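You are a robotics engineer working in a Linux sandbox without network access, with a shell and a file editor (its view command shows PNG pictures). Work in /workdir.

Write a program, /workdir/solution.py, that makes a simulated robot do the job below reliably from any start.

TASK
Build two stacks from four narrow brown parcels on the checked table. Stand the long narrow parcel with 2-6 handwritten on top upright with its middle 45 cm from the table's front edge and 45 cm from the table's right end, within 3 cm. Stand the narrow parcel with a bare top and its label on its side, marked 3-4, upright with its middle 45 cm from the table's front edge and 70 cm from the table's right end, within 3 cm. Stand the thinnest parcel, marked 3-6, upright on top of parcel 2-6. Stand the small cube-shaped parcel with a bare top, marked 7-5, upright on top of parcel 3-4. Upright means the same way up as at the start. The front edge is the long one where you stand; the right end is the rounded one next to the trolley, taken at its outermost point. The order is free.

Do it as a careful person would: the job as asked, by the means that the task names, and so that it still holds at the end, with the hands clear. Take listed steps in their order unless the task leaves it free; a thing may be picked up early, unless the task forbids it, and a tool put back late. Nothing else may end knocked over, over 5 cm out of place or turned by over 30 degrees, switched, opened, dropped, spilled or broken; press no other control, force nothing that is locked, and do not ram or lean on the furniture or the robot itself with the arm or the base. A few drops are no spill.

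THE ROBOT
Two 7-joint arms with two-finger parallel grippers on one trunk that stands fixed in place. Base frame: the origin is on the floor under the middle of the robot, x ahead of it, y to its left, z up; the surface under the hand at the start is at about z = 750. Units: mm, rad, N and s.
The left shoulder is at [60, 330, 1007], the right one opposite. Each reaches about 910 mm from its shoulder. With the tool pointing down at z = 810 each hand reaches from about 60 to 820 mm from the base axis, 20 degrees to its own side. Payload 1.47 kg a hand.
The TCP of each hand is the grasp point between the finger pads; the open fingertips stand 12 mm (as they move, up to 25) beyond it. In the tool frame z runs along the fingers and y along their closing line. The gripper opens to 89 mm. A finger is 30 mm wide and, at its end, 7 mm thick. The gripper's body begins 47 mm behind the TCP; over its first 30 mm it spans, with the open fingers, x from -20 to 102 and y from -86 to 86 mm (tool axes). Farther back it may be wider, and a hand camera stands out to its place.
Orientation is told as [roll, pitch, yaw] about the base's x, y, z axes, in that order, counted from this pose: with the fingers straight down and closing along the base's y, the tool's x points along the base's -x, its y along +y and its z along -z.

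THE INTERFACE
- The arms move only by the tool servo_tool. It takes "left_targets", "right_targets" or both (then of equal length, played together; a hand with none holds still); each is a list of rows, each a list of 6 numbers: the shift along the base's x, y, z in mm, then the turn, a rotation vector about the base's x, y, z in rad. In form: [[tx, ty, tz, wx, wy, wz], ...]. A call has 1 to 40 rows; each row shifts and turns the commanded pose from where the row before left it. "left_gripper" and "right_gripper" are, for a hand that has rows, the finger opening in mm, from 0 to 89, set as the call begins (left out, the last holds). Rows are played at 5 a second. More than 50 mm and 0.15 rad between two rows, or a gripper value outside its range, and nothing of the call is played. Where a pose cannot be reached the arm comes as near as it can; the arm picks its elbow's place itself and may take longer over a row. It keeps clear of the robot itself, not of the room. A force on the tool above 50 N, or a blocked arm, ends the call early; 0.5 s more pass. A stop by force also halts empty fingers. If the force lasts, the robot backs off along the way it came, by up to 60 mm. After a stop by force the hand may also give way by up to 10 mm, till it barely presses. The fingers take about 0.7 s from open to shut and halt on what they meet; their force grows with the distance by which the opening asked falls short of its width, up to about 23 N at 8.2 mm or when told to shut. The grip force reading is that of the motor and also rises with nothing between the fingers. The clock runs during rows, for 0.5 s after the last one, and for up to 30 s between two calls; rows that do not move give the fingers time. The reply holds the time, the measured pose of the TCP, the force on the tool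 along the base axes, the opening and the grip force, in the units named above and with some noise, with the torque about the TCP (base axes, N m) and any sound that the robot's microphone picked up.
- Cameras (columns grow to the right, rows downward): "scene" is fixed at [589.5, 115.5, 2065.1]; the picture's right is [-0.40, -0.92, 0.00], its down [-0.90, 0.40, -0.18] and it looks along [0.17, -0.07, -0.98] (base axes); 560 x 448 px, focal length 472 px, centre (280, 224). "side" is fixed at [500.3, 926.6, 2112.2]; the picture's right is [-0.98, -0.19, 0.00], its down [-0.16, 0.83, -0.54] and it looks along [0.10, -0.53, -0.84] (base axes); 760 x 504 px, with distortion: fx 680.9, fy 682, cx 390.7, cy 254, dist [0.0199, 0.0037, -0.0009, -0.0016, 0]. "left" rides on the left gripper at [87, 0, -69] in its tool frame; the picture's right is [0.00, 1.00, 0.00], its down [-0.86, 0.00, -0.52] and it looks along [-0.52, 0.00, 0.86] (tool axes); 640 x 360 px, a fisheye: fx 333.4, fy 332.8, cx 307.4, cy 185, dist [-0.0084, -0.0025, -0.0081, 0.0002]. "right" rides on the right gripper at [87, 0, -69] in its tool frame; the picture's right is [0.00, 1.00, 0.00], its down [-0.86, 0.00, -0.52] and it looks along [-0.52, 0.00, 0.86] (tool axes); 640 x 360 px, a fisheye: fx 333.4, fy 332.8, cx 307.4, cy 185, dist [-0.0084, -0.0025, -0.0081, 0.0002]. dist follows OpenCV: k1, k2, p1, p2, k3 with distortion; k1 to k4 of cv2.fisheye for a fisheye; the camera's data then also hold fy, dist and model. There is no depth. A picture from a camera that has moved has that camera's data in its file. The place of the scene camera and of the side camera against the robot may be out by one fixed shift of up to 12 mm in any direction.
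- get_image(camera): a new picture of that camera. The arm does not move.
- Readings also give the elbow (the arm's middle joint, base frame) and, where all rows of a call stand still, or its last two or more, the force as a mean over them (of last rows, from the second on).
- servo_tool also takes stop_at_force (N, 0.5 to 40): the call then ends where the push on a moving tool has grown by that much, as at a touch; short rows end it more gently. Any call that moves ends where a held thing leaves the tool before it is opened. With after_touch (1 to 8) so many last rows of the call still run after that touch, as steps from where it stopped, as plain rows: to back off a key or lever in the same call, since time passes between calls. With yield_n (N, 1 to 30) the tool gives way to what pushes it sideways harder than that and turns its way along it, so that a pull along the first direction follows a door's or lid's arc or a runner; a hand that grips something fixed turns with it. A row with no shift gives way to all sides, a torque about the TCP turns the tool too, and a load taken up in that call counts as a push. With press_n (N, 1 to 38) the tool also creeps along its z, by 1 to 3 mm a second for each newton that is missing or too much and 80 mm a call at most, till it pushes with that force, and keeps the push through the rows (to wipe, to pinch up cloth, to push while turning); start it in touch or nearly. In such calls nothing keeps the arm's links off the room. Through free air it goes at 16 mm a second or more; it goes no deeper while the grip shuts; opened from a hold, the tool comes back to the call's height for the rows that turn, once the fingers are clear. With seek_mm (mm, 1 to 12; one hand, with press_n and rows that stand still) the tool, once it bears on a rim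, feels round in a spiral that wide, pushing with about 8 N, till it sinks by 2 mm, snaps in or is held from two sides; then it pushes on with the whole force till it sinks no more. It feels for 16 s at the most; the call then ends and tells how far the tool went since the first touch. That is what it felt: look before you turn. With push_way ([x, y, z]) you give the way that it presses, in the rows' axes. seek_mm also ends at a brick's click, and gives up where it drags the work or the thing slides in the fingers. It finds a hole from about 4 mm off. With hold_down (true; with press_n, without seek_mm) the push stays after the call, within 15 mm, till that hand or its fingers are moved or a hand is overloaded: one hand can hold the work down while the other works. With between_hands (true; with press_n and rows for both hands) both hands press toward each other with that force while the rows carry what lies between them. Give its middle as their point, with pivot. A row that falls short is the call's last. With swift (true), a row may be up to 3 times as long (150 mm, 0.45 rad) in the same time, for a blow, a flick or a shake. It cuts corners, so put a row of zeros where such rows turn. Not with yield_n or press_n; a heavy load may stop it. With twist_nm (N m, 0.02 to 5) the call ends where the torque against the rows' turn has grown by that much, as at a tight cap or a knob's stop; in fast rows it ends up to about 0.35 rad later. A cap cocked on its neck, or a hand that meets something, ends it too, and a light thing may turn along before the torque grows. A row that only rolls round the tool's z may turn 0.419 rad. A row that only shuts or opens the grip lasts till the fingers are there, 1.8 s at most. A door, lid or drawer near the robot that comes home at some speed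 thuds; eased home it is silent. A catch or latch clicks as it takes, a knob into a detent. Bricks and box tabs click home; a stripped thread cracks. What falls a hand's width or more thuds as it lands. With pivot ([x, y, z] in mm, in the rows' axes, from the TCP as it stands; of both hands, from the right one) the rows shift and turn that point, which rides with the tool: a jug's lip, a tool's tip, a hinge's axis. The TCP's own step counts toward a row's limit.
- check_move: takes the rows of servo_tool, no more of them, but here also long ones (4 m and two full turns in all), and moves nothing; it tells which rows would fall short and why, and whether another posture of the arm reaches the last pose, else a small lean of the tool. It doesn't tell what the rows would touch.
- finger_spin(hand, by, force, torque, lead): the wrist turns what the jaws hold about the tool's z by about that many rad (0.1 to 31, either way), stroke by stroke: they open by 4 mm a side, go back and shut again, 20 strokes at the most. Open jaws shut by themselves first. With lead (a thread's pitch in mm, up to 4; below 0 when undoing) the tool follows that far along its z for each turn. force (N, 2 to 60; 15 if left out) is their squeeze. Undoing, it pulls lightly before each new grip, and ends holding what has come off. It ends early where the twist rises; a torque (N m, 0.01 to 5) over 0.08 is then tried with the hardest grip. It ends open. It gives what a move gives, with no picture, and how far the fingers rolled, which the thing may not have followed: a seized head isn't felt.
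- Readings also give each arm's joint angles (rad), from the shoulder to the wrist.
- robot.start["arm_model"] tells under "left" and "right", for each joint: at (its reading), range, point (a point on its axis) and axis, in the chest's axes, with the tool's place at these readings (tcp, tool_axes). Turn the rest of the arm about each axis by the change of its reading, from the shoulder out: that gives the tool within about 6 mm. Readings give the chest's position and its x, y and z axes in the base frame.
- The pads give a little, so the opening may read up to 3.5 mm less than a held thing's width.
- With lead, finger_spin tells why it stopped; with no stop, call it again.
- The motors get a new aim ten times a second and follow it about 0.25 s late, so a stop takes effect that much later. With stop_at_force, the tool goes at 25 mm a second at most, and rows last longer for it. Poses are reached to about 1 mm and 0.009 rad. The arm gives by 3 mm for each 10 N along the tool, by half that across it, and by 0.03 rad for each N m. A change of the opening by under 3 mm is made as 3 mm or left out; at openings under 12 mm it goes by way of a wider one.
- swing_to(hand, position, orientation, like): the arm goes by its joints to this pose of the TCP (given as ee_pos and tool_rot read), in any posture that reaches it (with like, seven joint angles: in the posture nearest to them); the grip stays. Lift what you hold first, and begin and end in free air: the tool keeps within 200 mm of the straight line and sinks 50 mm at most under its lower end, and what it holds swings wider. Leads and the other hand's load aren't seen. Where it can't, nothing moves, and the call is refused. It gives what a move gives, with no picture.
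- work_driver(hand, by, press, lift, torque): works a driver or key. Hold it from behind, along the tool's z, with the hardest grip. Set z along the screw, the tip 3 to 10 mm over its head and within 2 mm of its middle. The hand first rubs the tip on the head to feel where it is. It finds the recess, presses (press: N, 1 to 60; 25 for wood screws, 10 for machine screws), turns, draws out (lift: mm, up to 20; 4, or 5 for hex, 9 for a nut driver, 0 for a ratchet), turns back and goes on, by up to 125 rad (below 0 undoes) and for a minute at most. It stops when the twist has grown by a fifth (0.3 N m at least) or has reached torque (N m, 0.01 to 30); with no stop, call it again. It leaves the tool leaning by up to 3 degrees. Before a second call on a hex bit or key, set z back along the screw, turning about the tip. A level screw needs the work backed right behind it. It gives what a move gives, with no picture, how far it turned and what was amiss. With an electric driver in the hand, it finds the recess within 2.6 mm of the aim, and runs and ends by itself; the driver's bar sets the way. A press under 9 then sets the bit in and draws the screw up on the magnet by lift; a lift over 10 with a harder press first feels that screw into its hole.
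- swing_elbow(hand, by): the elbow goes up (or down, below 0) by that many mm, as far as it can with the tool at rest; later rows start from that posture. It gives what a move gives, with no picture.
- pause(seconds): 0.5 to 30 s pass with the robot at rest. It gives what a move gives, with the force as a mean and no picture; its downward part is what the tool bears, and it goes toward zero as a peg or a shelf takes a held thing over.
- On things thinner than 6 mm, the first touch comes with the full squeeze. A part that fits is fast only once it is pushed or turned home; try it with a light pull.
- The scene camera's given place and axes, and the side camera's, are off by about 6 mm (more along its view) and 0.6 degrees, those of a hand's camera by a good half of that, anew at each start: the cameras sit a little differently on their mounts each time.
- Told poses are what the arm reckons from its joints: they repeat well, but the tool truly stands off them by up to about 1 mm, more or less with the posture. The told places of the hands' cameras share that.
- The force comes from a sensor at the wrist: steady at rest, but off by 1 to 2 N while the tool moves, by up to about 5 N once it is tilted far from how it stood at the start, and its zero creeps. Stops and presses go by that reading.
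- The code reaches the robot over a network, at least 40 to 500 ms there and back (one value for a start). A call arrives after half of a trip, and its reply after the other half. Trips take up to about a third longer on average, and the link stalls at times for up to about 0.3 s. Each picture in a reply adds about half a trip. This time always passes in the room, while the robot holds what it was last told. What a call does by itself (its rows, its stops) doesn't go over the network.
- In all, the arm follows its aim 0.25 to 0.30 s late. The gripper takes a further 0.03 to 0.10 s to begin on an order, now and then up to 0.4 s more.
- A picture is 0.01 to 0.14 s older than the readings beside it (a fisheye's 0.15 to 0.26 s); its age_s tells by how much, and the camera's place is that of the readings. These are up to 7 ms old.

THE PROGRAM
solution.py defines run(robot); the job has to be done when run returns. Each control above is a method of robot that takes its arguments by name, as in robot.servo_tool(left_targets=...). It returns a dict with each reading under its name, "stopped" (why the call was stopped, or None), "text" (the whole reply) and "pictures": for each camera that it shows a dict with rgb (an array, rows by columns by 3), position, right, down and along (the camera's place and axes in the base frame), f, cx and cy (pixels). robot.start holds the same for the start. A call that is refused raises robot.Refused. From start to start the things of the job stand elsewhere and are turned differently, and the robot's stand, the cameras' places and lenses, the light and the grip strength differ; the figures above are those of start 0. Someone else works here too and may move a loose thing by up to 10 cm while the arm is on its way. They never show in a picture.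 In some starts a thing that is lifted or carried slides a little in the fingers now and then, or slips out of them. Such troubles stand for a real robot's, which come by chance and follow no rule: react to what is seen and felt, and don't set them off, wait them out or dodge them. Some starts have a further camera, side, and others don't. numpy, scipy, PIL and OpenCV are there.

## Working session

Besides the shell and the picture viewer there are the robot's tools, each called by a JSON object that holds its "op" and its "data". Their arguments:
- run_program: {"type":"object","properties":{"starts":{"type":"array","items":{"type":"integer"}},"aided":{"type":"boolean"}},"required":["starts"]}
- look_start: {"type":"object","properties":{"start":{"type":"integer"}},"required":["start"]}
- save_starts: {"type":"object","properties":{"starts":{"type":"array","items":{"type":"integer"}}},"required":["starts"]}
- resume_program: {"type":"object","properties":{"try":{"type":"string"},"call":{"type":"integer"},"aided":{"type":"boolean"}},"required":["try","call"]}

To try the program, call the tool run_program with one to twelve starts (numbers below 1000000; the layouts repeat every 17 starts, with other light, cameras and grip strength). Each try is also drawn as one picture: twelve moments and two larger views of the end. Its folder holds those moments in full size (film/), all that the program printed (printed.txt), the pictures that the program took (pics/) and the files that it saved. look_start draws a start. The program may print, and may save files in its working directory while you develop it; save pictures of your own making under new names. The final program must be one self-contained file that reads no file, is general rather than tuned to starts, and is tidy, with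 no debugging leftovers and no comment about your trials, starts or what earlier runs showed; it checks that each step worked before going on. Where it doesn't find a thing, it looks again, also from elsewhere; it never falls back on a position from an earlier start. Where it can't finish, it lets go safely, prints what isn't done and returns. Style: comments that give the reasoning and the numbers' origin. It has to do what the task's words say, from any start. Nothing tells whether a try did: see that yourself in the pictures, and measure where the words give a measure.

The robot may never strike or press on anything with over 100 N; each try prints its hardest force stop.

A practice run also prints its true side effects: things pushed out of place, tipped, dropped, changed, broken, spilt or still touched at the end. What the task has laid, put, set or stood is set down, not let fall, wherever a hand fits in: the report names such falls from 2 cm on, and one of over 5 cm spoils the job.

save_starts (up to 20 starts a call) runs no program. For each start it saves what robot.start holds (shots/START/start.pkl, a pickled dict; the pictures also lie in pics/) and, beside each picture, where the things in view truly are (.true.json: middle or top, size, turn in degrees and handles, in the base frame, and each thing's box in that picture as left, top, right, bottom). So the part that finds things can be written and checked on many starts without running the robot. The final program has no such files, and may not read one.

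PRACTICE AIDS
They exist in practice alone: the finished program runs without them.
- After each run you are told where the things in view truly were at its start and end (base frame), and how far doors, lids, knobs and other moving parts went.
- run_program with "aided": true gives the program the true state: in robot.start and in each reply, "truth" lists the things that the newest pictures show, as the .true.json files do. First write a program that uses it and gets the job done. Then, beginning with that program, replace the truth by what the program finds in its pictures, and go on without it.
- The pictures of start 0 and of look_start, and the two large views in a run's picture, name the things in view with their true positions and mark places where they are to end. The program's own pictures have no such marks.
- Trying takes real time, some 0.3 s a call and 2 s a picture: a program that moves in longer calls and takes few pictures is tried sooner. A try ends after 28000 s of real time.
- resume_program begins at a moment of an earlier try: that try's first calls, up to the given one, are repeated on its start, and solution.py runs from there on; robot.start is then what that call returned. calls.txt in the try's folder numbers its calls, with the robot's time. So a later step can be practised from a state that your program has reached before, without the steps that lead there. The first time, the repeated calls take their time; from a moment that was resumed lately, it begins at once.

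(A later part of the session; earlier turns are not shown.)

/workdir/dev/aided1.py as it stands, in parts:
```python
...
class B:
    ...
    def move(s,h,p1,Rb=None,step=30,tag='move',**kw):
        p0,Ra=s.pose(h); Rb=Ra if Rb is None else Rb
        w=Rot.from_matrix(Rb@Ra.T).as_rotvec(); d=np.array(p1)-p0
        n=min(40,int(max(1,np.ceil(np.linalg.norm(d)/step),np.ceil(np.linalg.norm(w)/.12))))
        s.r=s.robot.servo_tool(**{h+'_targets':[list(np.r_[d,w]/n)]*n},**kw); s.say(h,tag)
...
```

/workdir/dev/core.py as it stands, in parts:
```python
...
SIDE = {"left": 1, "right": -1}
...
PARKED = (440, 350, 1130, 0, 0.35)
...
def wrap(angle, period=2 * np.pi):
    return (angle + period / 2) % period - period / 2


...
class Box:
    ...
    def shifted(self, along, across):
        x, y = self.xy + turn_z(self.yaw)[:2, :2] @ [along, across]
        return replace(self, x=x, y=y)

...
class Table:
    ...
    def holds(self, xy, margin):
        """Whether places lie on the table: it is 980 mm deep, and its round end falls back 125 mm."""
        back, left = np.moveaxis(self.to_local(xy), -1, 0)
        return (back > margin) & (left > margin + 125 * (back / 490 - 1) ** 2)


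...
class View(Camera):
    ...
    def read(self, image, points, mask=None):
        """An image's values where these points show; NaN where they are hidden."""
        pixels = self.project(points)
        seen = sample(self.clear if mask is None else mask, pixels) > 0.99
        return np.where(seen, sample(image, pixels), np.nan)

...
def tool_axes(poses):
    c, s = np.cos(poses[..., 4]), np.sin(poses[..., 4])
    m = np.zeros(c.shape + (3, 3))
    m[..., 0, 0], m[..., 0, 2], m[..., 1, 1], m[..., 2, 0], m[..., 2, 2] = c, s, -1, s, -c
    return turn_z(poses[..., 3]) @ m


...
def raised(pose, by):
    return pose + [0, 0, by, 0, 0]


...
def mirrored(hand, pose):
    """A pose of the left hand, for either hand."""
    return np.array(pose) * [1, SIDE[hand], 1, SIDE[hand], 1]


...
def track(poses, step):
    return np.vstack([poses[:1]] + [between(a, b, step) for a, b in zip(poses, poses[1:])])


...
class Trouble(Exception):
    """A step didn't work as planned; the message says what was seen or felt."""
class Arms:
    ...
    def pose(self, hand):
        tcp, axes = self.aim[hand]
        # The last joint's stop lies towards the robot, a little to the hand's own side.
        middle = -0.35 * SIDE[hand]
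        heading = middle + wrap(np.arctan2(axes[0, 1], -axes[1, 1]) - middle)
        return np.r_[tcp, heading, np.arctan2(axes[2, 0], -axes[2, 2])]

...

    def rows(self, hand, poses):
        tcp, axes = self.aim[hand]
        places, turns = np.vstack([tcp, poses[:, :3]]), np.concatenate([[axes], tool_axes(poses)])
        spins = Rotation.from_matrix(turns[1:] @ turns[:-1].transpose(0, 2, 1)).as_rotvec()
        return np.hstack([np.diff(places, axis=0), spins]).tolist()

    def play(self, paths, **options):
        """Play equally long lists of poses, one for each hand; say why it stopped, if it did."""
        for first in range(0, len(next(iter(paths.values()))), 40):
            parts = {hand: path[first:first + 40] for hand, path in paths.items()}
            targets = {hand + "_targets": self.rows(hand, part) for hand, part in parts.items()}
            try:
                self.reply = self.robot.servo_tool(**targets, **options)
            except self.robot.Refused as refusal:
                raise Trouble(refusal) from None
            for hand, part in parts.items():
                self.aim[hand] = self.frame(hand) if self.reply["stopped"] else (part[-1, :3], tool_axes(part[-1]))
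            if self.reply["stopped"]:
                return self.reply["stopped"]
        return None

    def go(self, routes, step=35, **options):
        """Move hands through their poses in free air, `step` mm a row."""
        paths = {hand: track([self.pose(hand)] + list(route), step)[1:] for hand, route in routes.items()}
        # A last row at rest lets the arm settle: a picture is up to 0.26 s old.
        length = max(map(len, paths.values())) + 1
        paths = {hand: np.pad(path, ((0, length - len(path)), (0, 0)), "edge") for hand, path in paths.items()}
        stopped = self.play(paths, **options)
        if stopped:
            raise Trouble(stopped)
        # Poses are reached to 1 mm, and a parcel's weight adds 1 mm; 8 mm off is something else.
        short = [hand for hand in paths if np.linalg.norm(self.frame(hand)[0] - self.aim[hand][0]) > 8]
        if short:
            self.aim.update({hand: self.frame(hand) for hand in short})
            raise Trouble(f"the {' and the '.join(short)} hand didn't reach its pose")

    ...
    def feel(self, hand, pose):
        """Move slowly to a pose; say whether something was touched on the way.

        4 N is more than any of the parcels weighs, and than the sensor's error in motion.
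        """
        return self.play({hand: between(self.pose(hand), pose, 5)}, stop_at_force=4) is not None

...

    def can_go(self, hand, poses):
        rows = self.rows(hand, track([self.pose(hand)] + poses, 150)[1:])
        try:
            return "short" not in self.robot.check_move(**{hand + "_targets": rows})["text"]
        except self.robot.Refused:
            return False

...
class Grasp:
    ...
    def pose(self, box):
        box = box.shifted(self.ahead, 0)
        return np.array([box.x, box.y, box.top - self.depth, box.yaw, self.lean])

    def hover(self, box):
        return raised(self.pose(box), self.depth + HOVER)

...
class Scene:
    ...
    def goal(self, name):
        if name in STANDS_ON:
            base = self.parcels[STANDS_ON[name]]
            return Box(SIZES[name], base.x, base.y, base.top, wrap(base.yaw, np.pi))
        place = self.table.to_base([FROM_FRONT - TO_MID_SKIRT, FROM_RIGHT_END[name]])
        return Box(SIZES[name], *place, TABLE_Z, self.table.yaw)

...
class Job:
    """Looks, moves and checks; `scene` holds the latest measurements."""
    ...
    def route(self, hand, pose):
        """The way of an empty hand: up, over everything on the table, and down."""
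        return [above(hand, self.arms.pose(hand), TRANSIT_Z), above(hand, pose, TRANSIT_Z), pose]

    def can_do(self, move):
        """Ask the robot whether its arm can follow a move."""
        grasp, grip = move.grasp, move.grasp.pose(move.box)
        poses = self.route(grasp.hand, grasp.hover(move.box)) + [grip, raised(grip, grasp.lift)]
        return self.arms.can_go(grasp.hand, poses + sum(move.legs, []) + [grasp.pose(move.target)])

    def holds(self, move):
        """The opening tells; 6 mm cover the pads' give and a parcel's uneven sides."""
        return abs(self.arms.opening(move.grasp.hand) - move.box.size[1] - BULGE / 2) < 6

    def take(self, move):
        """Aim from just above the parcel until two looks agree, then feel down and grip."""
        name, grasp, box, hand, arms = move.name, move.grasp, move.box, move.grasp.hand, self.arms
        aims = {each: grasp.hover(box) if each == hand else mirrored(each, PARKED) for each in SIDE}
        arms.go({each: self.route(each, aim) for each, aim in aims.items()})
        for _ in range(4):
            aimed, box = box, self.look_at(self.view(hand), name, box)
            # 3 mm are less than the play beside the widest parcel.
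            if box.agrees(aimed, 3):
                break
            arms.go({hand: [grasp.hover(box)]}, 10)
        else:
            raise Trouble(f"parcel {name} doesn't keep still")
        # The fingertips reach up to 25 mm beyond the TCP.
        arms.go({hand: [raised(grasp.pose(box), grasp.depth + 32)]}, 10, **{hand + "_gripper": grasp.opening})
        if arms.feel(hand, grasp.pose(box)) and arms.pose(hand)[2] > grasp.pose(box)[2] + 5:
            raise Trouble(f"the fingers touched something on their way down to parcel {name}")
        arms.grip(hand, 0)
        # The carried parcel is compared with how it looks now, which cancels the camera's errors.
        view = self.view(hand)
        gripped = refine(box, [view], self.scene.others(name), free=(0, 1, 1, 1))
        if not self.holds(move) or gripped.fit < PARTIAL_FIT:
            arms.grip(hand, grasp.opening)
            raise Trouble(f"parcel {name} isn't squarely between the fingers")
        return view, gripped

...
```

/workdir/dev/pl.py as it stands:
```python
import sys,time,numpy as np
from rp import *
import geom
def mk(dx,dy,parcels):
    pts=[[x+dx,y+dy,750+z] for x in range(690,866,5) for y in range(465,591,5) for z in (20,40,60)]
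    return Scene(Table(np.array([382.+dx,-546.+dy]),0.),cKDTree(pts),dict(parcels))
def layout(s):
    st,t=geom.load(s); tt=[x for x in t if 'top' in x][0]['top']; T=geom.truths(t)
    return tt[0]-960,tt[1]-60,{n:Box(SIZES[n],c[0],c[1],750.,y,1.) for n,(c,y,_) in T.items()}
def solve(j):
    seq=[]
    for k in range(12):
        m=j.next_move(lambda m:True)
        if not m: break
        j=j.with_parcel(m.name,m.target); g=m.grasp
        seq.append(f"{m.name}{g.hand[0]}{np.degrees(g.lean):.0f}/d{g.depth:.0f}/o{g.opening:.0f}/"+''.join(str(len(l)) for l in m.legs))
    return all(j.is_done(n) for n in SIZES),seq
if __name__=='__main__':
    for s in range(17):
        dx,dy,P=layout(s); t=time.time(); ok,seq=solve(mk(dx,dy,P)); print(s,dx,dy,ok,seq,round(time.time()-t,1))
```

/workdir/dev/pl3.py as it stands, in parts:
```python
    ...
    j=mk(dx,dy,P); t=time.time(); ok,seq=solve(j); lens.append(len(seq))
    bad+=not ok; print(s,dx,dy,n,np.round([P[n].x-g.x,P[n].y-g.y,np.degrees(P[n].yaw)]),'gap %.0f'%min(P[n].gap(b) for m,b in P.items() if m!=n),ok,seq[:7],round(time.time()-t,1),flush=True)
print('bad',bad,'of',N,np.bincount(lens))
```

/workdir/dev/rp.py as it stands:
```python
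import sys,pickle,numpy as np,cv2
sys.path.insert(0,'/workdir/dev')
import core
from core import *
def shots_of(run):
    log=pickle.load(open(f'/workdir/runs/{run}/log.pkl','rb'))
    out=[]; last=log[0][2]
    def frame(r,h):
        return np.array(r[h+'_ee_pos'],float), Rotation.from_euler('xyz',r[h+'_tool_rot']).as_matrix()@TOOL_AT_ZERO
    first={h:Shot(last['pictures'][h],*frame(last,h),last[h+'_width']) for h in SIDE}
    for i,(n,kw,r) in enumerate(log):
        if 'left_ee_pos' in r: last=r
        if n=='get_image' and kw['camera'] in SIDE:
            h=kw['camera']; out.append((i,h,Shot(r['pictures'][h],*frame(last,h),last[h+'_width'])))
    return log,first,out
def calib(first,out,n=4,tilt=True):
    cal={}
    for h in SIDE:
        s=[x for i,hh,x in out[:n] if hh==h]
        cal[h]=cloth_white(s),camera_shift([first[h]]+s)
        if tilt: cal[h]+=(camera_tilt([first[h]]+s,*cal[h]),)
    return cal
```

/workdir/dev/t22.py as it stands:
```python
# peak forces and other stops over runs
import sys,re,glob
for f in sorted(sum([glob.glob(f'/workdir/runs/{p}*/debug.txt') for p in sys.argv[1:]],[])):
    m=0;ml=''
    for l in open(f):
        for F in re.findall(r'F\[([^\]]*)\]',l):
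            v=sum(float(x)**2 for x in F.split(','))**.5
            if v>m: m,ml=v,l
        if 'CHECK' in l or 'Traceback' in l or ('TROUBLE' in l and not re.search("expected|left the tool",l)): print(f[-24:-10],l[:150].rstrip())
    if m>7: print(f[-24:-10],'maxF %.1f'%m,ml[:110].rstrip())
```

```bash
cd /workdir && python3 - <<'E'
s=open('dev/core.py').read()
def rep(a,b,n=1):
    global s
    assert s.count(a)==n,(a,s.count(a))
    s=s.replace(a,b)

rep('''    def rows(self, hand, poses):
        tcp, axes = self.aim[hand]
        places, turns = np.vstack([tcp, poses[:, :3]]), np.concatenate([[axes], tool_axes(poses)])
        spins = Rotation.from_matrix(turns[1:] @ turns[:-1].transpose(0, 2, 1)).as_rotvec()
        return np.hstack([np.diff(places, axis=0), spins]).tolist()
''','''    def paths(self, routes, step):
        """Equally long lists of poses, at most `step` mm apart, along each hand's route."""
        paths = {hand: track([self.pose(hand)] + list(route), step)[1:] for hand, route in routes.items()}
        # A last row at rest lets the arm settle: a picture is up to 0.26 s old.
        length = max(map(len, paths.values())) + 1
        return {hand: np.pad(path, ((0, length - len(path)), (0, 0)), "edge") for hand, path in paths.items()}

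    def rows(self, paths):
        targets = {}
        for hand, poses in paths.items():
            tcp, axes = self.aim[hand]
            places, turns = np.vstack([tcp, poses[:, :3]]), np.concatenate([[axes], tool_axes(poses)])
            spins = Rotation.from_matrix(turns[1:] @ turns[:-1].transpose(0, 2, 1)).as_rotvec()
            targets[hand + "_targets"] = np.hstack([np.diff(places, axis=0), spins]).tolist()
        return targets
''')
rep('''            targets = {hand + "_targets": self.rows(hand, part) for hand, part in parts.items()}
''','')
rep('''self.robot.servo_tool(**targets, **options)''','''self.robot.servo_tool(**self.rows(parts), **options)''')
rep('''        paths = {hand: track([self.pose(hand)] + list(route), step)[1:] for hand, route in routes.items()}
        # A last row at rest lets the arm settle: a picture is up to 0.26 s old.
        length = max(map(len, paths.values())) + 1
        paths = {hand: np.pad(path, ((0, length - len(path)), (0, 0)), "edge") for hand, path in paths.items()}
        stopped = self.play(paths, **options)
''','''        stopped = self.play(self.paths(routes, step), **options)
''')
rep('''short = [hand for hand in paths if''','''short = [hand for hand in routes if''')
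rep('''    def can_go(self, hand, poses):
        rows = self.rows(hand, track([self.pose(hand)] + poses, 150)[1:])
        try:
            return "short" not in self.robot.check_move(**{hand + "_targets": rows})["text"]
''','''    def can_go(self, routes):
        try:
            return "short" not in self.robot.check_move(**self.rows(self.paths(routes, 150)))["text"]
''')
rep('''    def can_do(self, move):
        """Ask the robot whether its arm can follow a move."""
        grasp, grip = move.grasp, move.grasp.pose(move.box)
        poses = self.route(grasp.hand, grasp.hover(move.box)) + [grip, raised(grip, grasp.lift)]
        return self.arms.can_go(grasp.hand, poses + sum(move.legs, []) + [grasp.pose(move.target)])
''','''    def approach(self, move):
        """Routes that bring one hand over the parcel and the other out of its way."""
        aims = {hand: mirrored(hand, PARKED) for hand in SIDE}
        aims[move.grasp.hand] = move.grasp.hover(move.box)
        return {hand: self.route(hand, aim) for hand, aim in aims.items()}

    def can_do(self, move):
        """Ask the robot whether its arms can follow a move."""
        routes, grasp, grip = self.approach(move), move.grasp, move.grasp.pose(move.box)
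        routes[grasp.hand] += [grip, raised(grip, grasp.lift), *sum(move.legs, []), grasp.pose(move.target)]
        return self.arms.can_go(routes)
''')
rep('''        aims = {each: grasp.hover(box) if each == hand else mirrored(each, PARKED) for each in SIDE}
        arms.go({each: self.route(each, aim) for each, aim in aims.items()})
''','''        arms.go(self.approach(move))
''')
rep('''        # The fingertips reach up to 25 mm beyond the TCP.
        arms.go({hand: [raised(grasp.pose(box), grasp.depth + 32)]}, 10, **{hand + "_gripper": grasp.opening})
        if arms.feel(hand, grasp.pose(box)) and arms.pose(hand)[2] > grasp.pose(box)[2] + 5:
            raise Trouble(f"the fingers touched something on their way down to parcel {name}")
''','''        # A finger that meets an edge gets another try to each side, by about the error of a look.
        for across in (0, 2.5, -2.5):
            grip = grasp.pose(box.shifted(0, across))
            # The fingertips reach up to 25 mm beyond the TCP.
            arms.go({hand: [raised(grip, grasp.depth + 32)]}, 10, **{hand + "_gripper": grasp.opening})
            if not arms.feel(hand, grip) or arms.pose(hand)[2] < grip[2] + 5:
                break
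        else:
            raise Trouble(f"the fingers touched something on their way down to parcel {name}")
''')
open('dev/core.py','w').write(s)
E
cd dev && cat > pl4.py <<'E'
from pl import *
rng=np.random.default_rng(int(sys.argv[1])); bad=0; N=int(sys.argv[2]); lens=[]
L=[layout(s) for s in range(17)]
for k in range(N):
    while True:
        s=rng.integers(17); dx,dy,P=L[s]; P=dict(P); j=mk(dx,dy,P)
        n=['2-6','3-4'][rng.integers(2)]; a=rng.uniform(0,6.283); r=rng.uniform(40,100); b=P[n]
        if n=='3-4': P['2-6']=j.goal('2-6')
        P[n]=replace(b,x=b.x+r*np.cos(a),y=b.y+r*np.sin(a),yaw=b.yaw+rng.normal()*.05)
        gap,o=min((P[n].gap(b),m) for m,b in P.items() if m!=n)
        if 8<gap<15 and j.table.holds(P[n].xy,40): break
    j=mk(dx,dy,P); t=time.time(); ok,seq=solve(j); lens.append(len(seq))
    bad+=not ok; print(s,n,o,np.round([P[n].x-P[o].x,P[n].y-P[o].y,np.degrees(wrap(P[n].yaw-P[o].yaw,np.pi))]),'gap %.0f'%gap,ok,seq[:2],len(seq),round(time.time()-t,1),flush=True)
print('bad',bad,'of',N,np.bincount(lens))
E
(timeout 550 python3 pl4.py 1 25 > /tmp/p1.txt 2>&1 &  timeout 550 python3 pl4.py 2 25 > /tmp/p2.txt 2>&1; wait); cat /tmp/p1.txt /tmp/p2.txt
```

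```text
10 3-4 7-5 [  28. -108.   48.] gap 12 True ['3-4l30/d22/o89/1', '3-6r40/d18/o89/111'] 3 0.1
3 3-4 7-5 [-124.  -69.  -84.] gap 9 True ['3-4l20/d32/o89/2', '3-6r22/d31/o89/111'] 3 0.2
1 3-4 7-5 [ 112. -103.   11.] gap 14 True ['3-4l20/d32/o89/1', '3-6r20/d32/o89/111'] 3 0.1
3 3-4 7-5 [ 13. -99. -87.] gap 13 True ['3-6r22/d31/o89/111', '3-4l42/d16/o89/1'] 4 1.4
11 2-6 3-4 [-43. -89.   3.] gap 13 True ['2-6l22/d11/o76/1', '2-6r20/d32/o89/1'] 5 1.1
13 2-6 3-6 [-16. 107. -87.] gap 12 True ['3-4l20/d32/o89/1', '7-5l20/d32/o89/111'] 5 3.4
6 2-6 3-6 [-77.  96.  35.] gap 12 True ['2-6r20/d32/o89/2', '3-4l20/d32/o89/1'] 4 0.1
2 2-6 3-6 [-62.  74.  12.] gap 9 True ['3-4l20/d32/o89/1', '7-5l20/d32/o89/111'] 5 3.0
3 2-6 3-6 [62. 78. 23.] gap 10 True ['2-6r20/d28/o89/1', '3-4l20/d32/o89/1'] 4 0.1
16 3-4 7-5 [ -61. -104.  -69.] gap 11 True ['3-4l20/d32/o89/1', '3-6r22/d31/o89/111'] 3 0.1
14 3-4 7-5 [ -46. -109.   52.] gap 12 True ['3-4l20/d32/o89/1', '3-6r28/d27/o89/111'] 3 0.1
4 2-6 3-6 [-29.  98. -36.] gap 10 True ['2-6r35/d22/o89/2', '3-4l30/d26/o89/1'] 4 0.1
10 3-4 7-5 [  87. -109.   41.] gap 13 True ['3-4l30/d26/o89/1', '3-6r40/d18/o89/111'] 3 0.1
6 3-4 7-5 [  63. -104.   40.] gap 9 True ['3-4l20/d32/o89/1', '3-6r28/d27/o89/111'] 3 0.1
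3 2-6 3-6 [-13.  93.  22.] gap 15 True ['3-4l20/d32/o89/1', '7-5l25/d29/o89/111'] 5 0.8
5 2-6 3-6 [-71.  85. -38.] gap 10 True ['2-6r25/d29/o89/2', '3-4l20/d32/o89/1'] 4 0.1
16 3-4 7-5 [ -16. -104.  -69.] gap 9 True ['3-4l20/d16/o89/1', '3-6r22/d31/o89/111'] 3 0.1
6 2-6 3-6 [-46.  97.  36.] gap 12 True ['3-4l20/d32/o89/1', '7-5l20/d32/o89/111'] 5 2.3
11 2-6 3-4 [ 67. -83.  -1.] gap 10 True ['2-6l10/d18/o89/1', '2-6r20/d32/o89/1'] 5 1.1
4 2-6 3-6 [ -2.  97. -36.] gap 9 True ['2-6r35/d22/o76/2', '3-4l30/d26/o89/1'] 4 0.1
13 3-4 7-5 [ -66. -112.  -51.] gap 9 True ['3-4l20/d32/o89/1', '3-6r20/d32/o89/111'] 3 0.1
6 2-6 3-6 [-56.  94.  31.] gap 8 True ['3-4l20/d32/o89/1', '7-5l20/d32/o89/111'] 5 1.7
2 3-4 7-5 [  -9. -110.  -35.] gap 14 True ['3-4l20/d12/o89/1', '3-6r20/d32/o89/111'] 3 0.1
11 2-6 3-4 [ 71. -88.  -1.] gap 15 True ['2-6l20/d16/o89/1', '2-6r20/d32/o89/1'] 5 1.0
6 3-4 7-5 [  46. -109.   41.] gap 15 True ['3-4l20/d32/o89/1', '3-6r28/d27/o89/111'] 3 0.1
bad 0 of 25 [ 0  0  0 11  6  8]
0 3-4 7-5 [   9. -111.  -53.] gap 15 True ['3-4l20/d12/o89/1', '3-6r28/d27/o89/111'] 3 0.1
0 3-4 7-5 [   3. -108.  -55.] gap 12 True ['3-4l20/d12/o89/1', '3-6r28/d27/o89/111'] 3 0.1
6 2-6 3-6 [22. 95. 33.] gap 10 True ['2-6r20/d28/o82/1', '3-4l20/d32/o89/1'] 4 0.1
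0 3-4 7-5 [  -5. -106.  -56.] gap 10 True ['3-4l20/d12/o89/1', '3-6r28/d27/o89/111'] 3 0.1
3 2-6 3-6 [-29.  93.  21.] gap 14 True ['3-4l20/d32/o89/1', '7-5l25/d29/o89/111'] 5 2.8
6 2-6 3-6 [-65.  91.  39.] gap 8 True ['3-4l20/d32/o89/1', '7-5l20/d32/o89/111'] 5 1.6
2 3-4 7-5 [  -0. -108.  -39.] gap 12 True ['3-4l5/d16/o85/1', '3-6r20/d32/o89/111'] 3 0.1
8 2-6 3-6 [21. 84. 17.] gap 10 True ['2-6r20/d16/o89/1', '3-4l20/d32/o89/1'] 4 0.1
10 3-4 7-5 [  44. -105.   47.] gap 9 True ['3-4l30/d26/o89/1', '3-6r40/d18/o89/111'] 3 0.1
16 3-4 7-5 [   3. -105.  -69.] gap 11 True ['3-4l20/d12/o89/1', '3-6r22/d31/o89/111'] 3 0.1
4 2-6 3-6 [  3.  98. -36.] gap 10 True ['3-4l30/d26/o89/1', '7-5l32/d24/o89/111'] 5 0.5
3 3-4 7-5 [-54. -91. -86.] gap 9 True ['3-4l20/d16/o89/1', '3-6r22/d31/o89/111'] 3 0.1
8 2-6 3-6 [ 4. 84. 15.] gap 12 True ['2-6r20/d16/o76/1', '3-4l20/d32/o89/1'] 4 0.1
2 2-6 3-6 [35. 77.  7.] gap 15 True ['2-6r20/d16/o76/1', '3-4l20/d32/o89/1'] 4 0.1
2 3-4 7-5 [ -68. -104.  -42.] gap 9 True ['3-4l20/d32/o89/1', '3-6r20/d32/o89/111'] 3 0.1
6 2-6 3-6 [-65. 103.  27.] gap 14 True ['2-6r20/d32/o89/2', '3-4l20/d32/o89/1'] 4 0.1
8 2-6 3-6 [48. 82. 16.] gap 13 True ['2-6r20/d28/o82/1', '3-4l20/d32/o89/1'] 4 0.1
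2 3-4 7-5 [ -30. -110.  -39.] gap 13 True ['3-4l20/d16/o89/1', '3-6r20/d32/o89/111'] 3 0.1
7 2-6 3-4 [ 39. -87.   3.] gap 15 True ['2-6l15/d15/o76/1', '2-6r20/d32/o89/1'] 5 2.2
11 2-6 3-4 [ 45. -86.   2.] gap 14 True ['2-6l20/d16/o89/1', '2-6r20/d32/o89/1'] 5 1.9
16 3-4 7-5 [-37. -98. -74.] gap 8 True ['3-4l20/d32/o85/1', '3-6r22/d31/o89/111'] 3 0.1
16 3-4 7-5 [   4. -103.  -69.] gap 10 True ['3-4l20/d12/o85/1', '3-6r22/d31/o89/111'] 3 0.1
5 3-4 7-5 [  54. -111.  -56.] gap 11 True ['3-4l20/d32/o89/1', '3-6r32/d24/o89/111'] 3 0.1
6 3-4 7-5 [ 97. -99.  35.] gap 11 True ['3-4l20/d32/o89/1', '3-6r28/d27/o89/111'] 3 0.1
4 2-6 3-6 [-60.  95. -39.] gap 10 True ['2-6r35/d22/o89/2', '3-4l30/d26/o89/1'] 4 0.1
bad 0 of 25 [ 0  0  0 13  7  5]
```

```bash
cd /workdir && cat dev/core.py dev/debug.py > solution.py && python3 -c "import ast;ast.parse(open('solution.py').read())" && awk 'length>120' dev/core.py
```

```text
(no output)
```

{"op": "run_program", "data": {"starts": [281,268,284,285,286,287,288,289,290,291,292,293], "aided": true}}

```text
start 281: the program ran to its end; ended at 143 s after 79 calls; force stops 0; side effects: none; picture: runs/022_start281/film.png
truly, at the start (base frame, mm): parcel middle [580.0, -33.0, 810.0], turned -90.0 degrees; sorting table top [960.0, 10.0, 750.0], turned -90.0 degrees; parcel middle [586.0, 153.0, 810.0], turned -90.0 degrees; parcel middle [564.0, -266.0, 810.0], turned 54.0 degrees; parcel middle [573.0, 374.0, 795.0], turned 90.0 degrees
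truly, at the end (base frame, mm): parcel middle [810.0, -144.0, 810.0], turned -91.0 degrees; sorting table top [960.0, 10.0, 750.0], turned -90.0 degrees; parcel middle [809.0, 107.0, 810.0], turned -90.0 degrees; parcel middle [808.0, -145.0, 930.0], turned 0.0 degrees; parcel middle [810.0, 107.0, 915.0], turned 90.0 degrees
truly, parts that move: scanner trigger slides from 0 (shut) to 5 (open) mm: -0 at the start, -0 to -0 on the way, -0 at the end
Both stacks stand in place.

start 268: the program ran to its end; ended at 230 s after 136 calls; force stops 0; side effects: none; picture: runs/022_start268/film.png
truly, at the start (base frame, mm): parcel middle [503.0, -104.0, 810.0], turned -90.0 degrees; sorting table top [910.0, 110.0, 750.0], turned -90.0 degrees; parcel middle [485.0, 181.0, 810.0], turned -90.0 degrees; parcel middle [536.0, -254.0, 810.0], turned -95.0 degrees; parcel middle [541.0, 391.0, 795.0], turned -32.0 degrees
truly, at the end (base frame, mm): parcel middle [759.0, -47.0, 810.0], turned -90.0 degrees; sorting table top [910.0, 110.0, 750.0], turned -90.0 degrees; parcel middle [760.0, 204.0, 810.0], turned -90.0 degrees; parcel middle [759.0, -48.0, 930.0], turned 180.0 degrees; parcel middle [763.0, 203.0, 915.0], turned -90.0 degrees
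truly, parts that move: scanner trigger slides from 0 (shut) to 5 (open) mm: -0 at the start, -0 to -0 on the way, -0 at the end
Looking again: parcel 2-6 isn't where it was expected
Looking again: parcel 3-4 isn't where it was expected
Parcel 3-6 has slid in the fingers; setting it down for a new grip
Both stacks stand in place.

start 284: the program ran to its end; ended at 163 s after 88 calls; force stops 0; side effects: none; picture: runs/022_start284/film.png
truly, at the start (base frame, mm): parcel middle [559.0, -140.0, 810.0], turned -90.0 degrees; sorting table top [910.0, 60.0, 750.0], turned -90.0 degrees; parcel middle [527.0, 123.0, 810.0], turned -90.0 degrees; parcel middle [548.0, -281.0, 810.0], turned -101.0 degrees; parcel middle [569.0, 344.0, 795.0], turned 46.0 degrees
truly, at the end (base frame, mm): parcel middle [760.0, -95.0, 810.0], turned -90.0 degrees; sorting table top [910.0, 60.0, 750.0], turned -90.0 degrees; parcel middle [759.0, 155.0, 810.0], turned -90.0 degrees; parcel middle [756.0, -94.0, 930.0], turned 179.0 degrees; parcel middle [761.0, 153.0, 915.0], turned 90.0 degrees
truly, parts that move: scanner trigger slides from 0 (shut) to 5 (open) mm: -0 at the start, -0 to -0 on the way, -0 at the end
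Looking again: parcel 2-6 isn't where it was expected
Both stacks stand in place.

start 285: the program ran to its end; ended at 139 s after 80 calls; force stops 0; side effects: none; picture: runs/022_start285/film.png
truly, at the start (base frame, mm): parcel middle [503.0, -104.0, 810.0], turned -90.0 degrees; sorting table top [910.0, 110.0, 750.0], turned -90.0 degrees; parcel middle [485.0, 181.0, 810.0], turned -90.0 degrees; parcel middle [536.0, -254.0, 810.0], turned -95.0 degrees; parcel middle [541.0, 391.0, 795.0], turned -32.0 degrees
truly, at the end (base frame, mm): parcel middle [759.0, -48.0, 810.0], turned -90.0 degrees; sorting table top [910.0, 110.0, 750.0], turned -90.0 degrees; parcel middle [759.0, 202.0, 810.0], turned -90.0 degrees; parcel middle [756.0, -47.0, 930.0], turned -180.0 degrees; parcel middle [761.0, 202.0, 915.0], turned -90.0 degrees
truly, parts that move: scanner trigger slides from 0 (shut) to 5 (open) mm: -0 at the start, -0 to -0 on the way, -0 at the end
Both stacks stand in place.

start 286: the program ran to its end; ended at 207 s after 129 calls; force stops 0; side effects: none; picture: runs/022_start286/film.png
truly, at the start (base frame, mm): parcel middle [564.0, -79.0, 810.0], turned -90.0 degrees; sorting table top [960.0, 60.0, 750.0], turned -90.0 degrees; parcel middle [542.0, 194.0, 810.0], turned -90.0 degrees; parcel middle [593.0, -309.0, 810.0], turned -22.0 degrees; parcel middle [544.0, 379.0, 795.0], turned -142.0 degrees
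truly, at the end (base frame, mm): parcel middle [809.0, -96.0, 810.0], turned -90.0 degrees; sorting table top [960.0, 60.0, 750.0], turned -90.0 degrees; parcel middle [811.0, 155.0, 810.0], turned -90.0 degrees; parcel middle [809.0, -97.0, 930.0], turned 0.0 degrees; parcel middle [812.0, 155.0, 915.0], turned -90.0 degrees
truly, parts that move: scanner trigger slides from 0 (shut) to 5 (open) mm: -0 at the start, -0 to -0 on the way, -0 at the end
Looking again: parcel 3-4 isn't where it was expected
Looking again: stopped in row 5 (right hand): the held thing left the tool; the commanded pose is now the measured one
Parcel 7-5 has slid in the fingers; setting it down for a new grip
Looking again: parcel 7-5 isn't where it was expected
Both stacks stand in place.

start 287: the program ran to its end; ended at 211 s after 110 calls; force stops 0; side effects: none; picture: runs/022_start287/film.png
truly, at the start (base frame, mm): parcel middle [555.0, -52.0, 810.0], turned -90.0 degrees; sorting table top [910.0, 110.0, 750.0], turned -90.0 degrees; parcel middle [542.0, 200.0, 810.0], turned -90.0 degrees; parcel middle [539.0, -204.0, 810.0], turned 12.0 degrees; parcel middle [509.0, 404.0, 795.0], turned -2.0 degrees
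truly, at the end (base frame, mm): parcel middle [761.0, -48.0, 810.0], turned -90.0 degrees; sorting table top [910.0, 110.0, 750.0], turned -90.0 degrees; parcel middle [760.0, 202.0, 810.0], turned -90.0 degrees; parcel middle [761.0, -48.0, 930.0], turned 0.0 degrees; parcel middle [762.0, 202.0, 915.0], turned -90.0 degrees
truly, parts that move: scanner trigger slides from 0 (shut) to 5 (open) mm: -0 at the start, -0 to -0 on the way, -0 at the end
Looking again: parcel 2-6 isn't where it was expected
Parcel 3-6 has slid in the fingers; setting it down for a new grip
Looking again: parcel 3-6 isn't where it was expected
Both stacks stand in place.

start 288: the program ran to its end; ended at 151 s after 80 calls; force stops 0; side effects: none; picture: runs/022_start288/film.png
truly, at the start (base frame, mm): parcel middle [560.0, -65.0, 810.0], turned -90.0 degrees; sorting table top [960.0, 10.0, 750.0], turned -90.0 degrees; parcel middle [597.0, 140.0, 810.0], turned -90.0 degrees; parcel middle [573.0, -245.0, 810.0], turned 56.0 degrees; parcel middle [608.0, 298.0, 795.0], turned -20.0 degrees
truly, at the end (base frame, mm): parcel middle [809.0, -143.0, 810.0], turned -90.0 degrees; sorting table top [960.0, 10.0, 750.0], turned -90.0 degrees; parcel middle [811.0, 108.0, 810.0], turned -90.0 degrees; parcel middle [809.0, -144.0, 930.0], turned 0.0 degrees; parcel middle [815.0, 107.0, 915.0], turned -90.0 degrees
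truly, parts that move: scanner trigger slides from 0 (shut) to 5 (open) mm: -0 at the start, -0 to -0 on the way, -0 at the end
Both stacks stand in place.

start 289: the program ran to its end; ended at 128 s after 81 calls; force stops 0; side effects: none; picture: runs/022_start289/film.png
truly, at the start (base frame, mm): parcel middle [584.0, -19.0, 810.0], turned -90.0 degrees; sorting table top [960.0, 60.0, 750.0], turned -90.0 degrees; parcel middle [565.0, 239.0, 810.0], turned -90.0 degrees; parcel middle [568.0, -224.0, 810.0], turned -43.0 degrees; parcel middle [599.0, 379.0, 795.0], turned -33.0 degrees
truly, at the end (base frame, mm): parcel middle [810.0, -98.0, 810.0], turned -90.0 degrees; sorting table top [960.0, 60.0, 750.0], turned -90.0 degrees; parcel middle [810.0, 151.0, 810.0], turned -90.0 degrees; parcel middle [811.0, -99.0, 930.0], turned 0.0 degrees; parcel middle [811.0, 150.0, 915.0], turned -91.0 degrees
truly, parts that move: scanner trigger slides from 0 (shut) to 5 (open) mm: -0 at the start, -0 to -0 on the way, -0 at the end
Both stacks stand in place.

start 290: the program ran to its end; ended at 180 s after 89 calls; force stops 0; side effects: none; picture: runs/022_start290/film.png
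truly, at the start (base frame, mm): parcel middle [496.0, -4.0, 810.0], turned -90.0 degrees; sorting table top [910.0, 60.0, 750.0], turned -90.0 degrees; parcel middle [544.0, 192.0, 810.0], turned -90.0 degrees; parcel middle [530.0, -287.0, 810.0], turned -180.0 degrees; parcel middle [485.0, 365.0, 795.0], turned -106.0 degrees
truly, at the end (base frame, mm): parcel middle [757.0, -98.0, 810.0], turned -90.0 degrees; sorting table top [910.0, 60.0, 750.0], turned -90.0 degrees; parcel middle [758.0, 151.0, 810.0], turned -90.0 degrees; parcel middle [757.0, -100.0, 930.0], turned -180.0 degrees; parcel middle [759.0, 149.0, 915.0], turned -90.0 degrees
truly, parts that move: scanner trigger slides from 0 (shut) to 5 (open) mm: -0 at the start, -0 to -0 on the way, -0 at the end
Looking again: parcel 2-6 isn't where it was expected
Both stacks stand in place.

start 291: the program ran to its end; ended at 134 s after 82 calls; force stops 0; side effects: none; picture: runs/022_start291/film.png
truly, at the start (base frame, mm): parcel middle [527.0, -69.0, 810.0], turned -90.0 degrees; sorting table top [910.0, 60.0, 750.0], turned -90.0 degrees; parcel middle [506.0, 214.0, 810.0], turned -90.0 degrees; parcel middle [512.0, -201.0, 810.0], turned 171.0 degrees; parcel middle [496.0, 370.0, 795.0], turned 131.0 degrees; parcel middle [715.0, 500.0, 782.0], turned -91.0 degrees
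truly, at the end (base frame, mm): parcel middle [760.0, -98.0, 810.0], turned -91.0 degrees; sorting table top [910.0, 60.0, 750.0], turned -90.0 degrees; parcel middle [760.0, 153.0, 810.0], turned -90.0 degrees; parcel middle [759.0, -98.0, 930.0], turned 180.0 degrees; parcel middle [759.0, 153.0, 915.0], turned 90.0 degrees
truly, parts that move: scanner trigger slides from 0 (shut) to 5 (open) mm: -0 at the start, -0 to -0 on the way, -0 at the end
Both stacks stand in place.

start 292: the program ran to its end; ended at 130 s after 81 calls; force stops 0; side effects: none; picture: runs/022_start292/film.png
truly, at the start (base frame, mm): parcel middle [612.0, -127.0, 810.0], turned -90.0 degrees; sorting table top [960.0, 10.0, 750.0], turned -90.0 degrees; parcel middle [539.0, 135.0, 810.0], turned -90.0 degrees; parcel middle [584.0, -287.0, 810.0], turned -24.0 degrees; parcel middle [597.0, 269.0, 795.0], turned 174.0 degrees
truly, at the end (base frame, mm): parcel middle [811.0, -146.0, 810.0], turned -90.0 degrees; sorting table top [960.0, 10.0, 750.0], turned -90.0 degrees; parcel middle [810.0, 103.0, 810.0], turned -90.0 degrees; parcel middle [810.0, -147.0, 930.0], turned 0.0 degrees; parcel middle [809.0, 103.0, 915.0], turned -90.0 degrees
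truly, parts that move: scanner trigger slides from 0 (shut) to 5 (open) mm: -0 at the start, -0 to -0 on the way, -0 at the end
Both stacks stand in place.

start 293: the program ran to its end; ended at 166 s after 101 calls; force stops 0; side effects: none; picture: runs/022_start293/film.png
truly, at the start (base frame, mm): parcel middle [612.0, -37.0, 810.0], turned -90.0 degrees; sorting table top [1010.0, 60.0, 750.0], turned -90.0 degrees; parcel middle [641.0, 132.0, 810.0], turned -90.0 degrees; parcel middle [622.0, -184.0, 810.0], turned 36.0 degrees; parcel middle [590.0, 406.0, 795.0], turned 69.0 degrees
truly, at the end (base frame, mm): parcel middle [861.0, -98.0, 810.0], turned -90.0 degrees; sorting table top [1010.0, 60.0, 750.0], turned -90.0 degrees; parcel middle [862.0, 150.0, 810.0], turned -90.0 degrees; parcel middle [861.0, -97.0, 930.0], turned 0.0 degrees; parcel middle [862.0, 150.0, 915.0], turned 90.0 degrees
truly, parts that move: scanner trigger slides from 0 (shut) to 5 (open) mm: -0 at the start, -0 to -0 on the way, -0 at the end
Parcel 7-5 has slid in the fingers; setting it down for a new grip
Both stacks stand in place.
```

{"op": "resume_program", "data": {"try": "021_start281", "call": 10, "aided": true}}

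```text
start 281: the program ran to its end; ended at 215 s after 110 calls; force stops 0; side effects: none; picture: runs/023_start281/film.png
truly, at the start (base frame, mm): parcel middle [580.0, -33.0, 810.0], turned -90.0 degrees; sorting table top [960.0, 10.0, 750.0], turned -90.0 degrees; parcel middle [586.0, 153.0, 810.0], turned -90.0 degrees; parcel middle [564.0, -266.0, 810.0], turned 54.0 degrees; parcel middle [573.0, 374.0, 795.0], turned 90.0 degrees
truly, at the end (base frame, mm): parcel middle [810.0, -139.0, 810.0], turned -90.0 degrees; sorting table top [960.0, 10.0, 750.0], turned -90.0 degrees; parcel middle [813.0, 109.0, 810.0], turned -91.0 degrees; parcel middle [808.0, -140.0, 930.0], turned 0.0 degrees; parcel middle [814.0, 109.0, 915.0], turned 89.0 degrees
truly, parts that move: scanner trigger slides from 0 (shut) to 5 (open) mm: -0 at the start, -0 to -0 on the way, -0 at the end
Both stacks stand in place.
```

```bash
cd /workdir && python3 dev/t22.py 022 023; cut -c1-170 runs/023_start281/debug.txt | sed -n 4,32p
```

```text
  #8 39.3 l n10 [500.4, 380.5, 1170.3] F[-0.5, -0.3, -0.3] w88.7 r n10 [500.2, -379.7, 1170.2] F[-0.1, 0.5, 0.6] w88.7 
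  #11 42.5 l n8 [660.8, 400.1, 1151.0] F[-0.7, -0.5, -0.7] w88.7 r n8 [660.4, -399.6, 1150.4] F[0.0, 0.6, 1.2] w88.7 
  #14 53.5 l n12 [520.2, 160.1, 1201.3] F[-0.5, 0.2, -0.3] w88.7 r n12 [519.9, -158.7, 1200.8] F[-0.1, 0.4, 0.5] w88.7 
  #17 56.4 l n7 [639.9, 169.7, 1180.9] F[-0.6, 0.5, 0.1] w88.7 r n7 [639.9, -169.2, 1180.2] F[-0.1, 0.3, 1.3] w88.7 
SURVEY cpu23.6 corner [ 376.4 -585.3] -0.0112 clutter 12284 {'left': [1.5, 1.0, 1.8, 4.0, -3.0, 4.0], 'right': [-0.4, -4.9, 1.4, 1.0, -4.0, -3.0]}
    2-6 (595.4,68.8,750.0,3.3 f1.05 h120) true [594.0, 66.0] z750.0 yaw-86.0 tilt0
    3-4 (588.8,154.5,750.0,-0.1 f1.19 h120) true [586.0, 153.0] z750.0 yaw-90.0 tilt0
    3-6 (564.5,-263.6,750.0,54.3 f1.12 h120) true [564.0, -266.0] z750.0 yaw54.0 tilt0
    7-5 (575.0,373.8,750.0,0.3 f1.23 h90) true [573.0, 374.0] z750.0 yaw90.0 tilt0
PLAN cpu2.3 ('2-6', 'left', 'lean22 d11 o76.5 a-76', [[[524, 5, 863]]])
  #22 73.9 l n13 [520.2, 64.6, 916.1] F[-0.5, -0.2, -0.2] w88.7 r n13 [439.9, -348.4, 1131.0] F[0.0, 0.6, 0.5] w88.7 
LOOK 2-6 (595.0,67.0,750.0,5.1 f1.22 h120) true [594.0, 66.0] z750.0 yaw-86.0 tilt0
  #24 75.5 l n2 [519.5, 60.4, 916.2] F[-0.2, 0.1, -0.2] w88.7 
LOOK 2-6 (595.2,67.1,750.0,4.5 f1.26 h120) true [594.0, 66.0] z750.0 yaw-86.0 tilt0
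  #26 77.3 l n3 [519.9, 60.6, 903.0] F[-0.5, 0.0, -0.2] w76.8 
  #27 79.9 l n9 [519.5, 61.3, 859.7] F[-0.5, -0.2, -0.1] w76.8 
  #28 81.5 l n3 [519.7, 60.9, 860.3] F[0.2, 0.2, 2.0] w68.3 
GRIPPED 2-6 (595.1,67.9,749.6,4.3 f1.00 h120) true [594.0, 66.0] z750.0 yaw-86.0 tilt0
  #30 83.1 l n2 [519.2, 61.1, 861.8] F[-0.3, -0.4, -2.9] w68.3 
LABEL 2-6 True (595.1,67.9,749.6,4.3 f1.00 h120) true [594.0, 66.0] z751.0 yaw-86.0 tilt0
  #32 85.1 l n4 [522.9, 3.7, 863.2] F[-0.4, 0.1, -2.8] w68.3 
  #33 86.4 l n4 [523.4, 4.4, 860.6] F[-0.3, 0.2, -2.3] w68.3 stopped in row 3 (left hand): the force on the tool changed by as much as was asked; the c
  #34 87.7 l n3 [523.6, 4.2, 860.7] F[-0.2, 0.1, -0.3] w76.0 
  #35 89.7 l n6 [523.5, 4.5, 960.3] F[-0.4, 0.1, -0.4] w76.0 
  #36 91.3 l n3 [523.5, 4.5, 960.2] F[-0.4, 0.2, -0.3] w88.7 
LOOK 2-6 (599.3,8.6,750.0,4.1 f1.29 h120) true [598.0, 7.0] z750.0 yaw-87.0 tilt0
PLAN cpu0.1 ('2-6', 'right', 'lean20 d32 o89.0 a0', [[[809, -140, 866]]])
  #39 96.6 l n19 [439.3, 349.6, 1130.2] F[-0.2, 0.2, -0.3] w88.7 r n19 [599.5, 10.3, 916.2] F[-0.1, 1.1, 0.8] w88.7 
LOOK 2-6 (598.1,7.6,750.0,3.4 f1.43 h120) true [598.0, 7.0] z750.0 yaw-87.0 tilt0
```

```bash
cd /workdir && cat dev/core.py dev/debug.py > solution.py && cat >> solution.py <<'E'
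_la=Job.look_at; _tk=Job.take; _B=[False]
def _look(s,v,n,e,h=()):
    r=_la(s,v,n,e,h)
    return r.shifted(0,8.0 if n=='3-4' else -7.5 if n=='7-5' else 0) if _B[0] else r
def _take(s,m):
    _B[0]=True
    try: return _tk(s,m)
    finally: _B[0]=False
Job.look_at=_look; Job.take=_take
E
```

```text
(no output)
```

{"op": "run_program", "data": {"starts": [285,289], "aided": true}}

```text
start 285: the program ran to its end; ended at 529 s after 323 calls; force stops 0; side effects: none; picture: runs/024_start285/film.png
truly, at the start (base frame, mm): parcel middle [503.0, -104.0, 810.0], turned -90.0 degrees; sorting table top [910.0, 110.0, 750.0], turned -90.0 degrees; parcel middle [485.0, 181.0, 810.0], turned -90.0 degrees; parcel middle [536.0, -254.0, 810.0], turned -95.0 degrees; parcel middle [541.0, 391.0, 795.0], turned -32.0 degrees
truly, at the end (base frame, mm): parcel middle [759.0, -47.0, 810.0], turned -90.0 degrees; sorting table top [910.0, 110.0, 750.0], turned -90.0 degrees; parcel middle [760.0, 204.0, 810.0], turned -90.0 degrees; parcel middle [757.0, -48.0, 930.0], turned -180.0 degrees; parcel middle [761.0, 203.0, 915.0], turned -90.0 degrees
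truly, parts that move: scanner trigger slides from 0 (shut) to 5 (open) mm: -0 at the start, -0 to -0 on the way, -0 at the end
Looking again: parcel 2-6 isn't where it was expected
Looking again: the fingers touched something on their way down to parcel 7-5
Looking again: the fingers touched something on their way down to parcel 7-5
Looking again: the fingers touched something on their way down to parcel 7-5
Looking again: the fingers touched something on their way down to parcel 7-5
Looking again: the fingers touched something on their way down to parcel 7-5
Looking again: the fingers touched something on their way down to parcel 7-5
Looking again: the fingers touched something on their way down to parcel 7-5
Looking again: the fingers touched something on their way down to parcel 7-5
Looking again: the fingers touched something on their way down to parcel 7-5
Looking again: the fingers touched something on their way down to parcel 7-5
Looking again: the fingers touched something on their way down to parcel 7-5
Looking again: the fingers touched something on their way down to parcel 7-5
Looking again: the fingers touched something on their way down to parcel 7-5
Both stacks stand in place.

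start 289: the program ran to its end; ended at 155 s after 100 calls; force stops 0; side effects: none; picture: runs/024_start289/film.png
truly, at the start (base frame, mm): parcel middle [584.0, -19.0, 810.0], turned -90.0 degrees; sorting table top [960.0, 60.0, 750.0], turned -90.0 degrees; parcel middle [565.0, 239.0, 810.0], turned -90.0 degrees; parcel middle [568.0, -224.0, 810.0], turned -43.0 degrees; parcel middle [599.0, 379.0, 795.0], turned -33.0 degrees
truly, at the end (base frame, mm): parcel middle [809.0, -98.0, 810.0], turned -90.0 degrees; sorting table top [960.0, 60.0, 750.0], turned -90.0 degrees; parcel middle [811.0, 151.0, 810.0], turned -90.0 degrees; parcel middle [810.0, -98.0, 930.0], turned -1.0 degrees; parcel middle [814.0, 152.0, 915.0], turned -90.0 degrees
truly, parts that move: scanner trigger slides from 0 (shut) to 5 (open) mm: -0 at the start, -0 to -0 on the way, -0 at the end
Looking again: parcel 7-5 isn't where it was expected
Both stacks stand in place.
```

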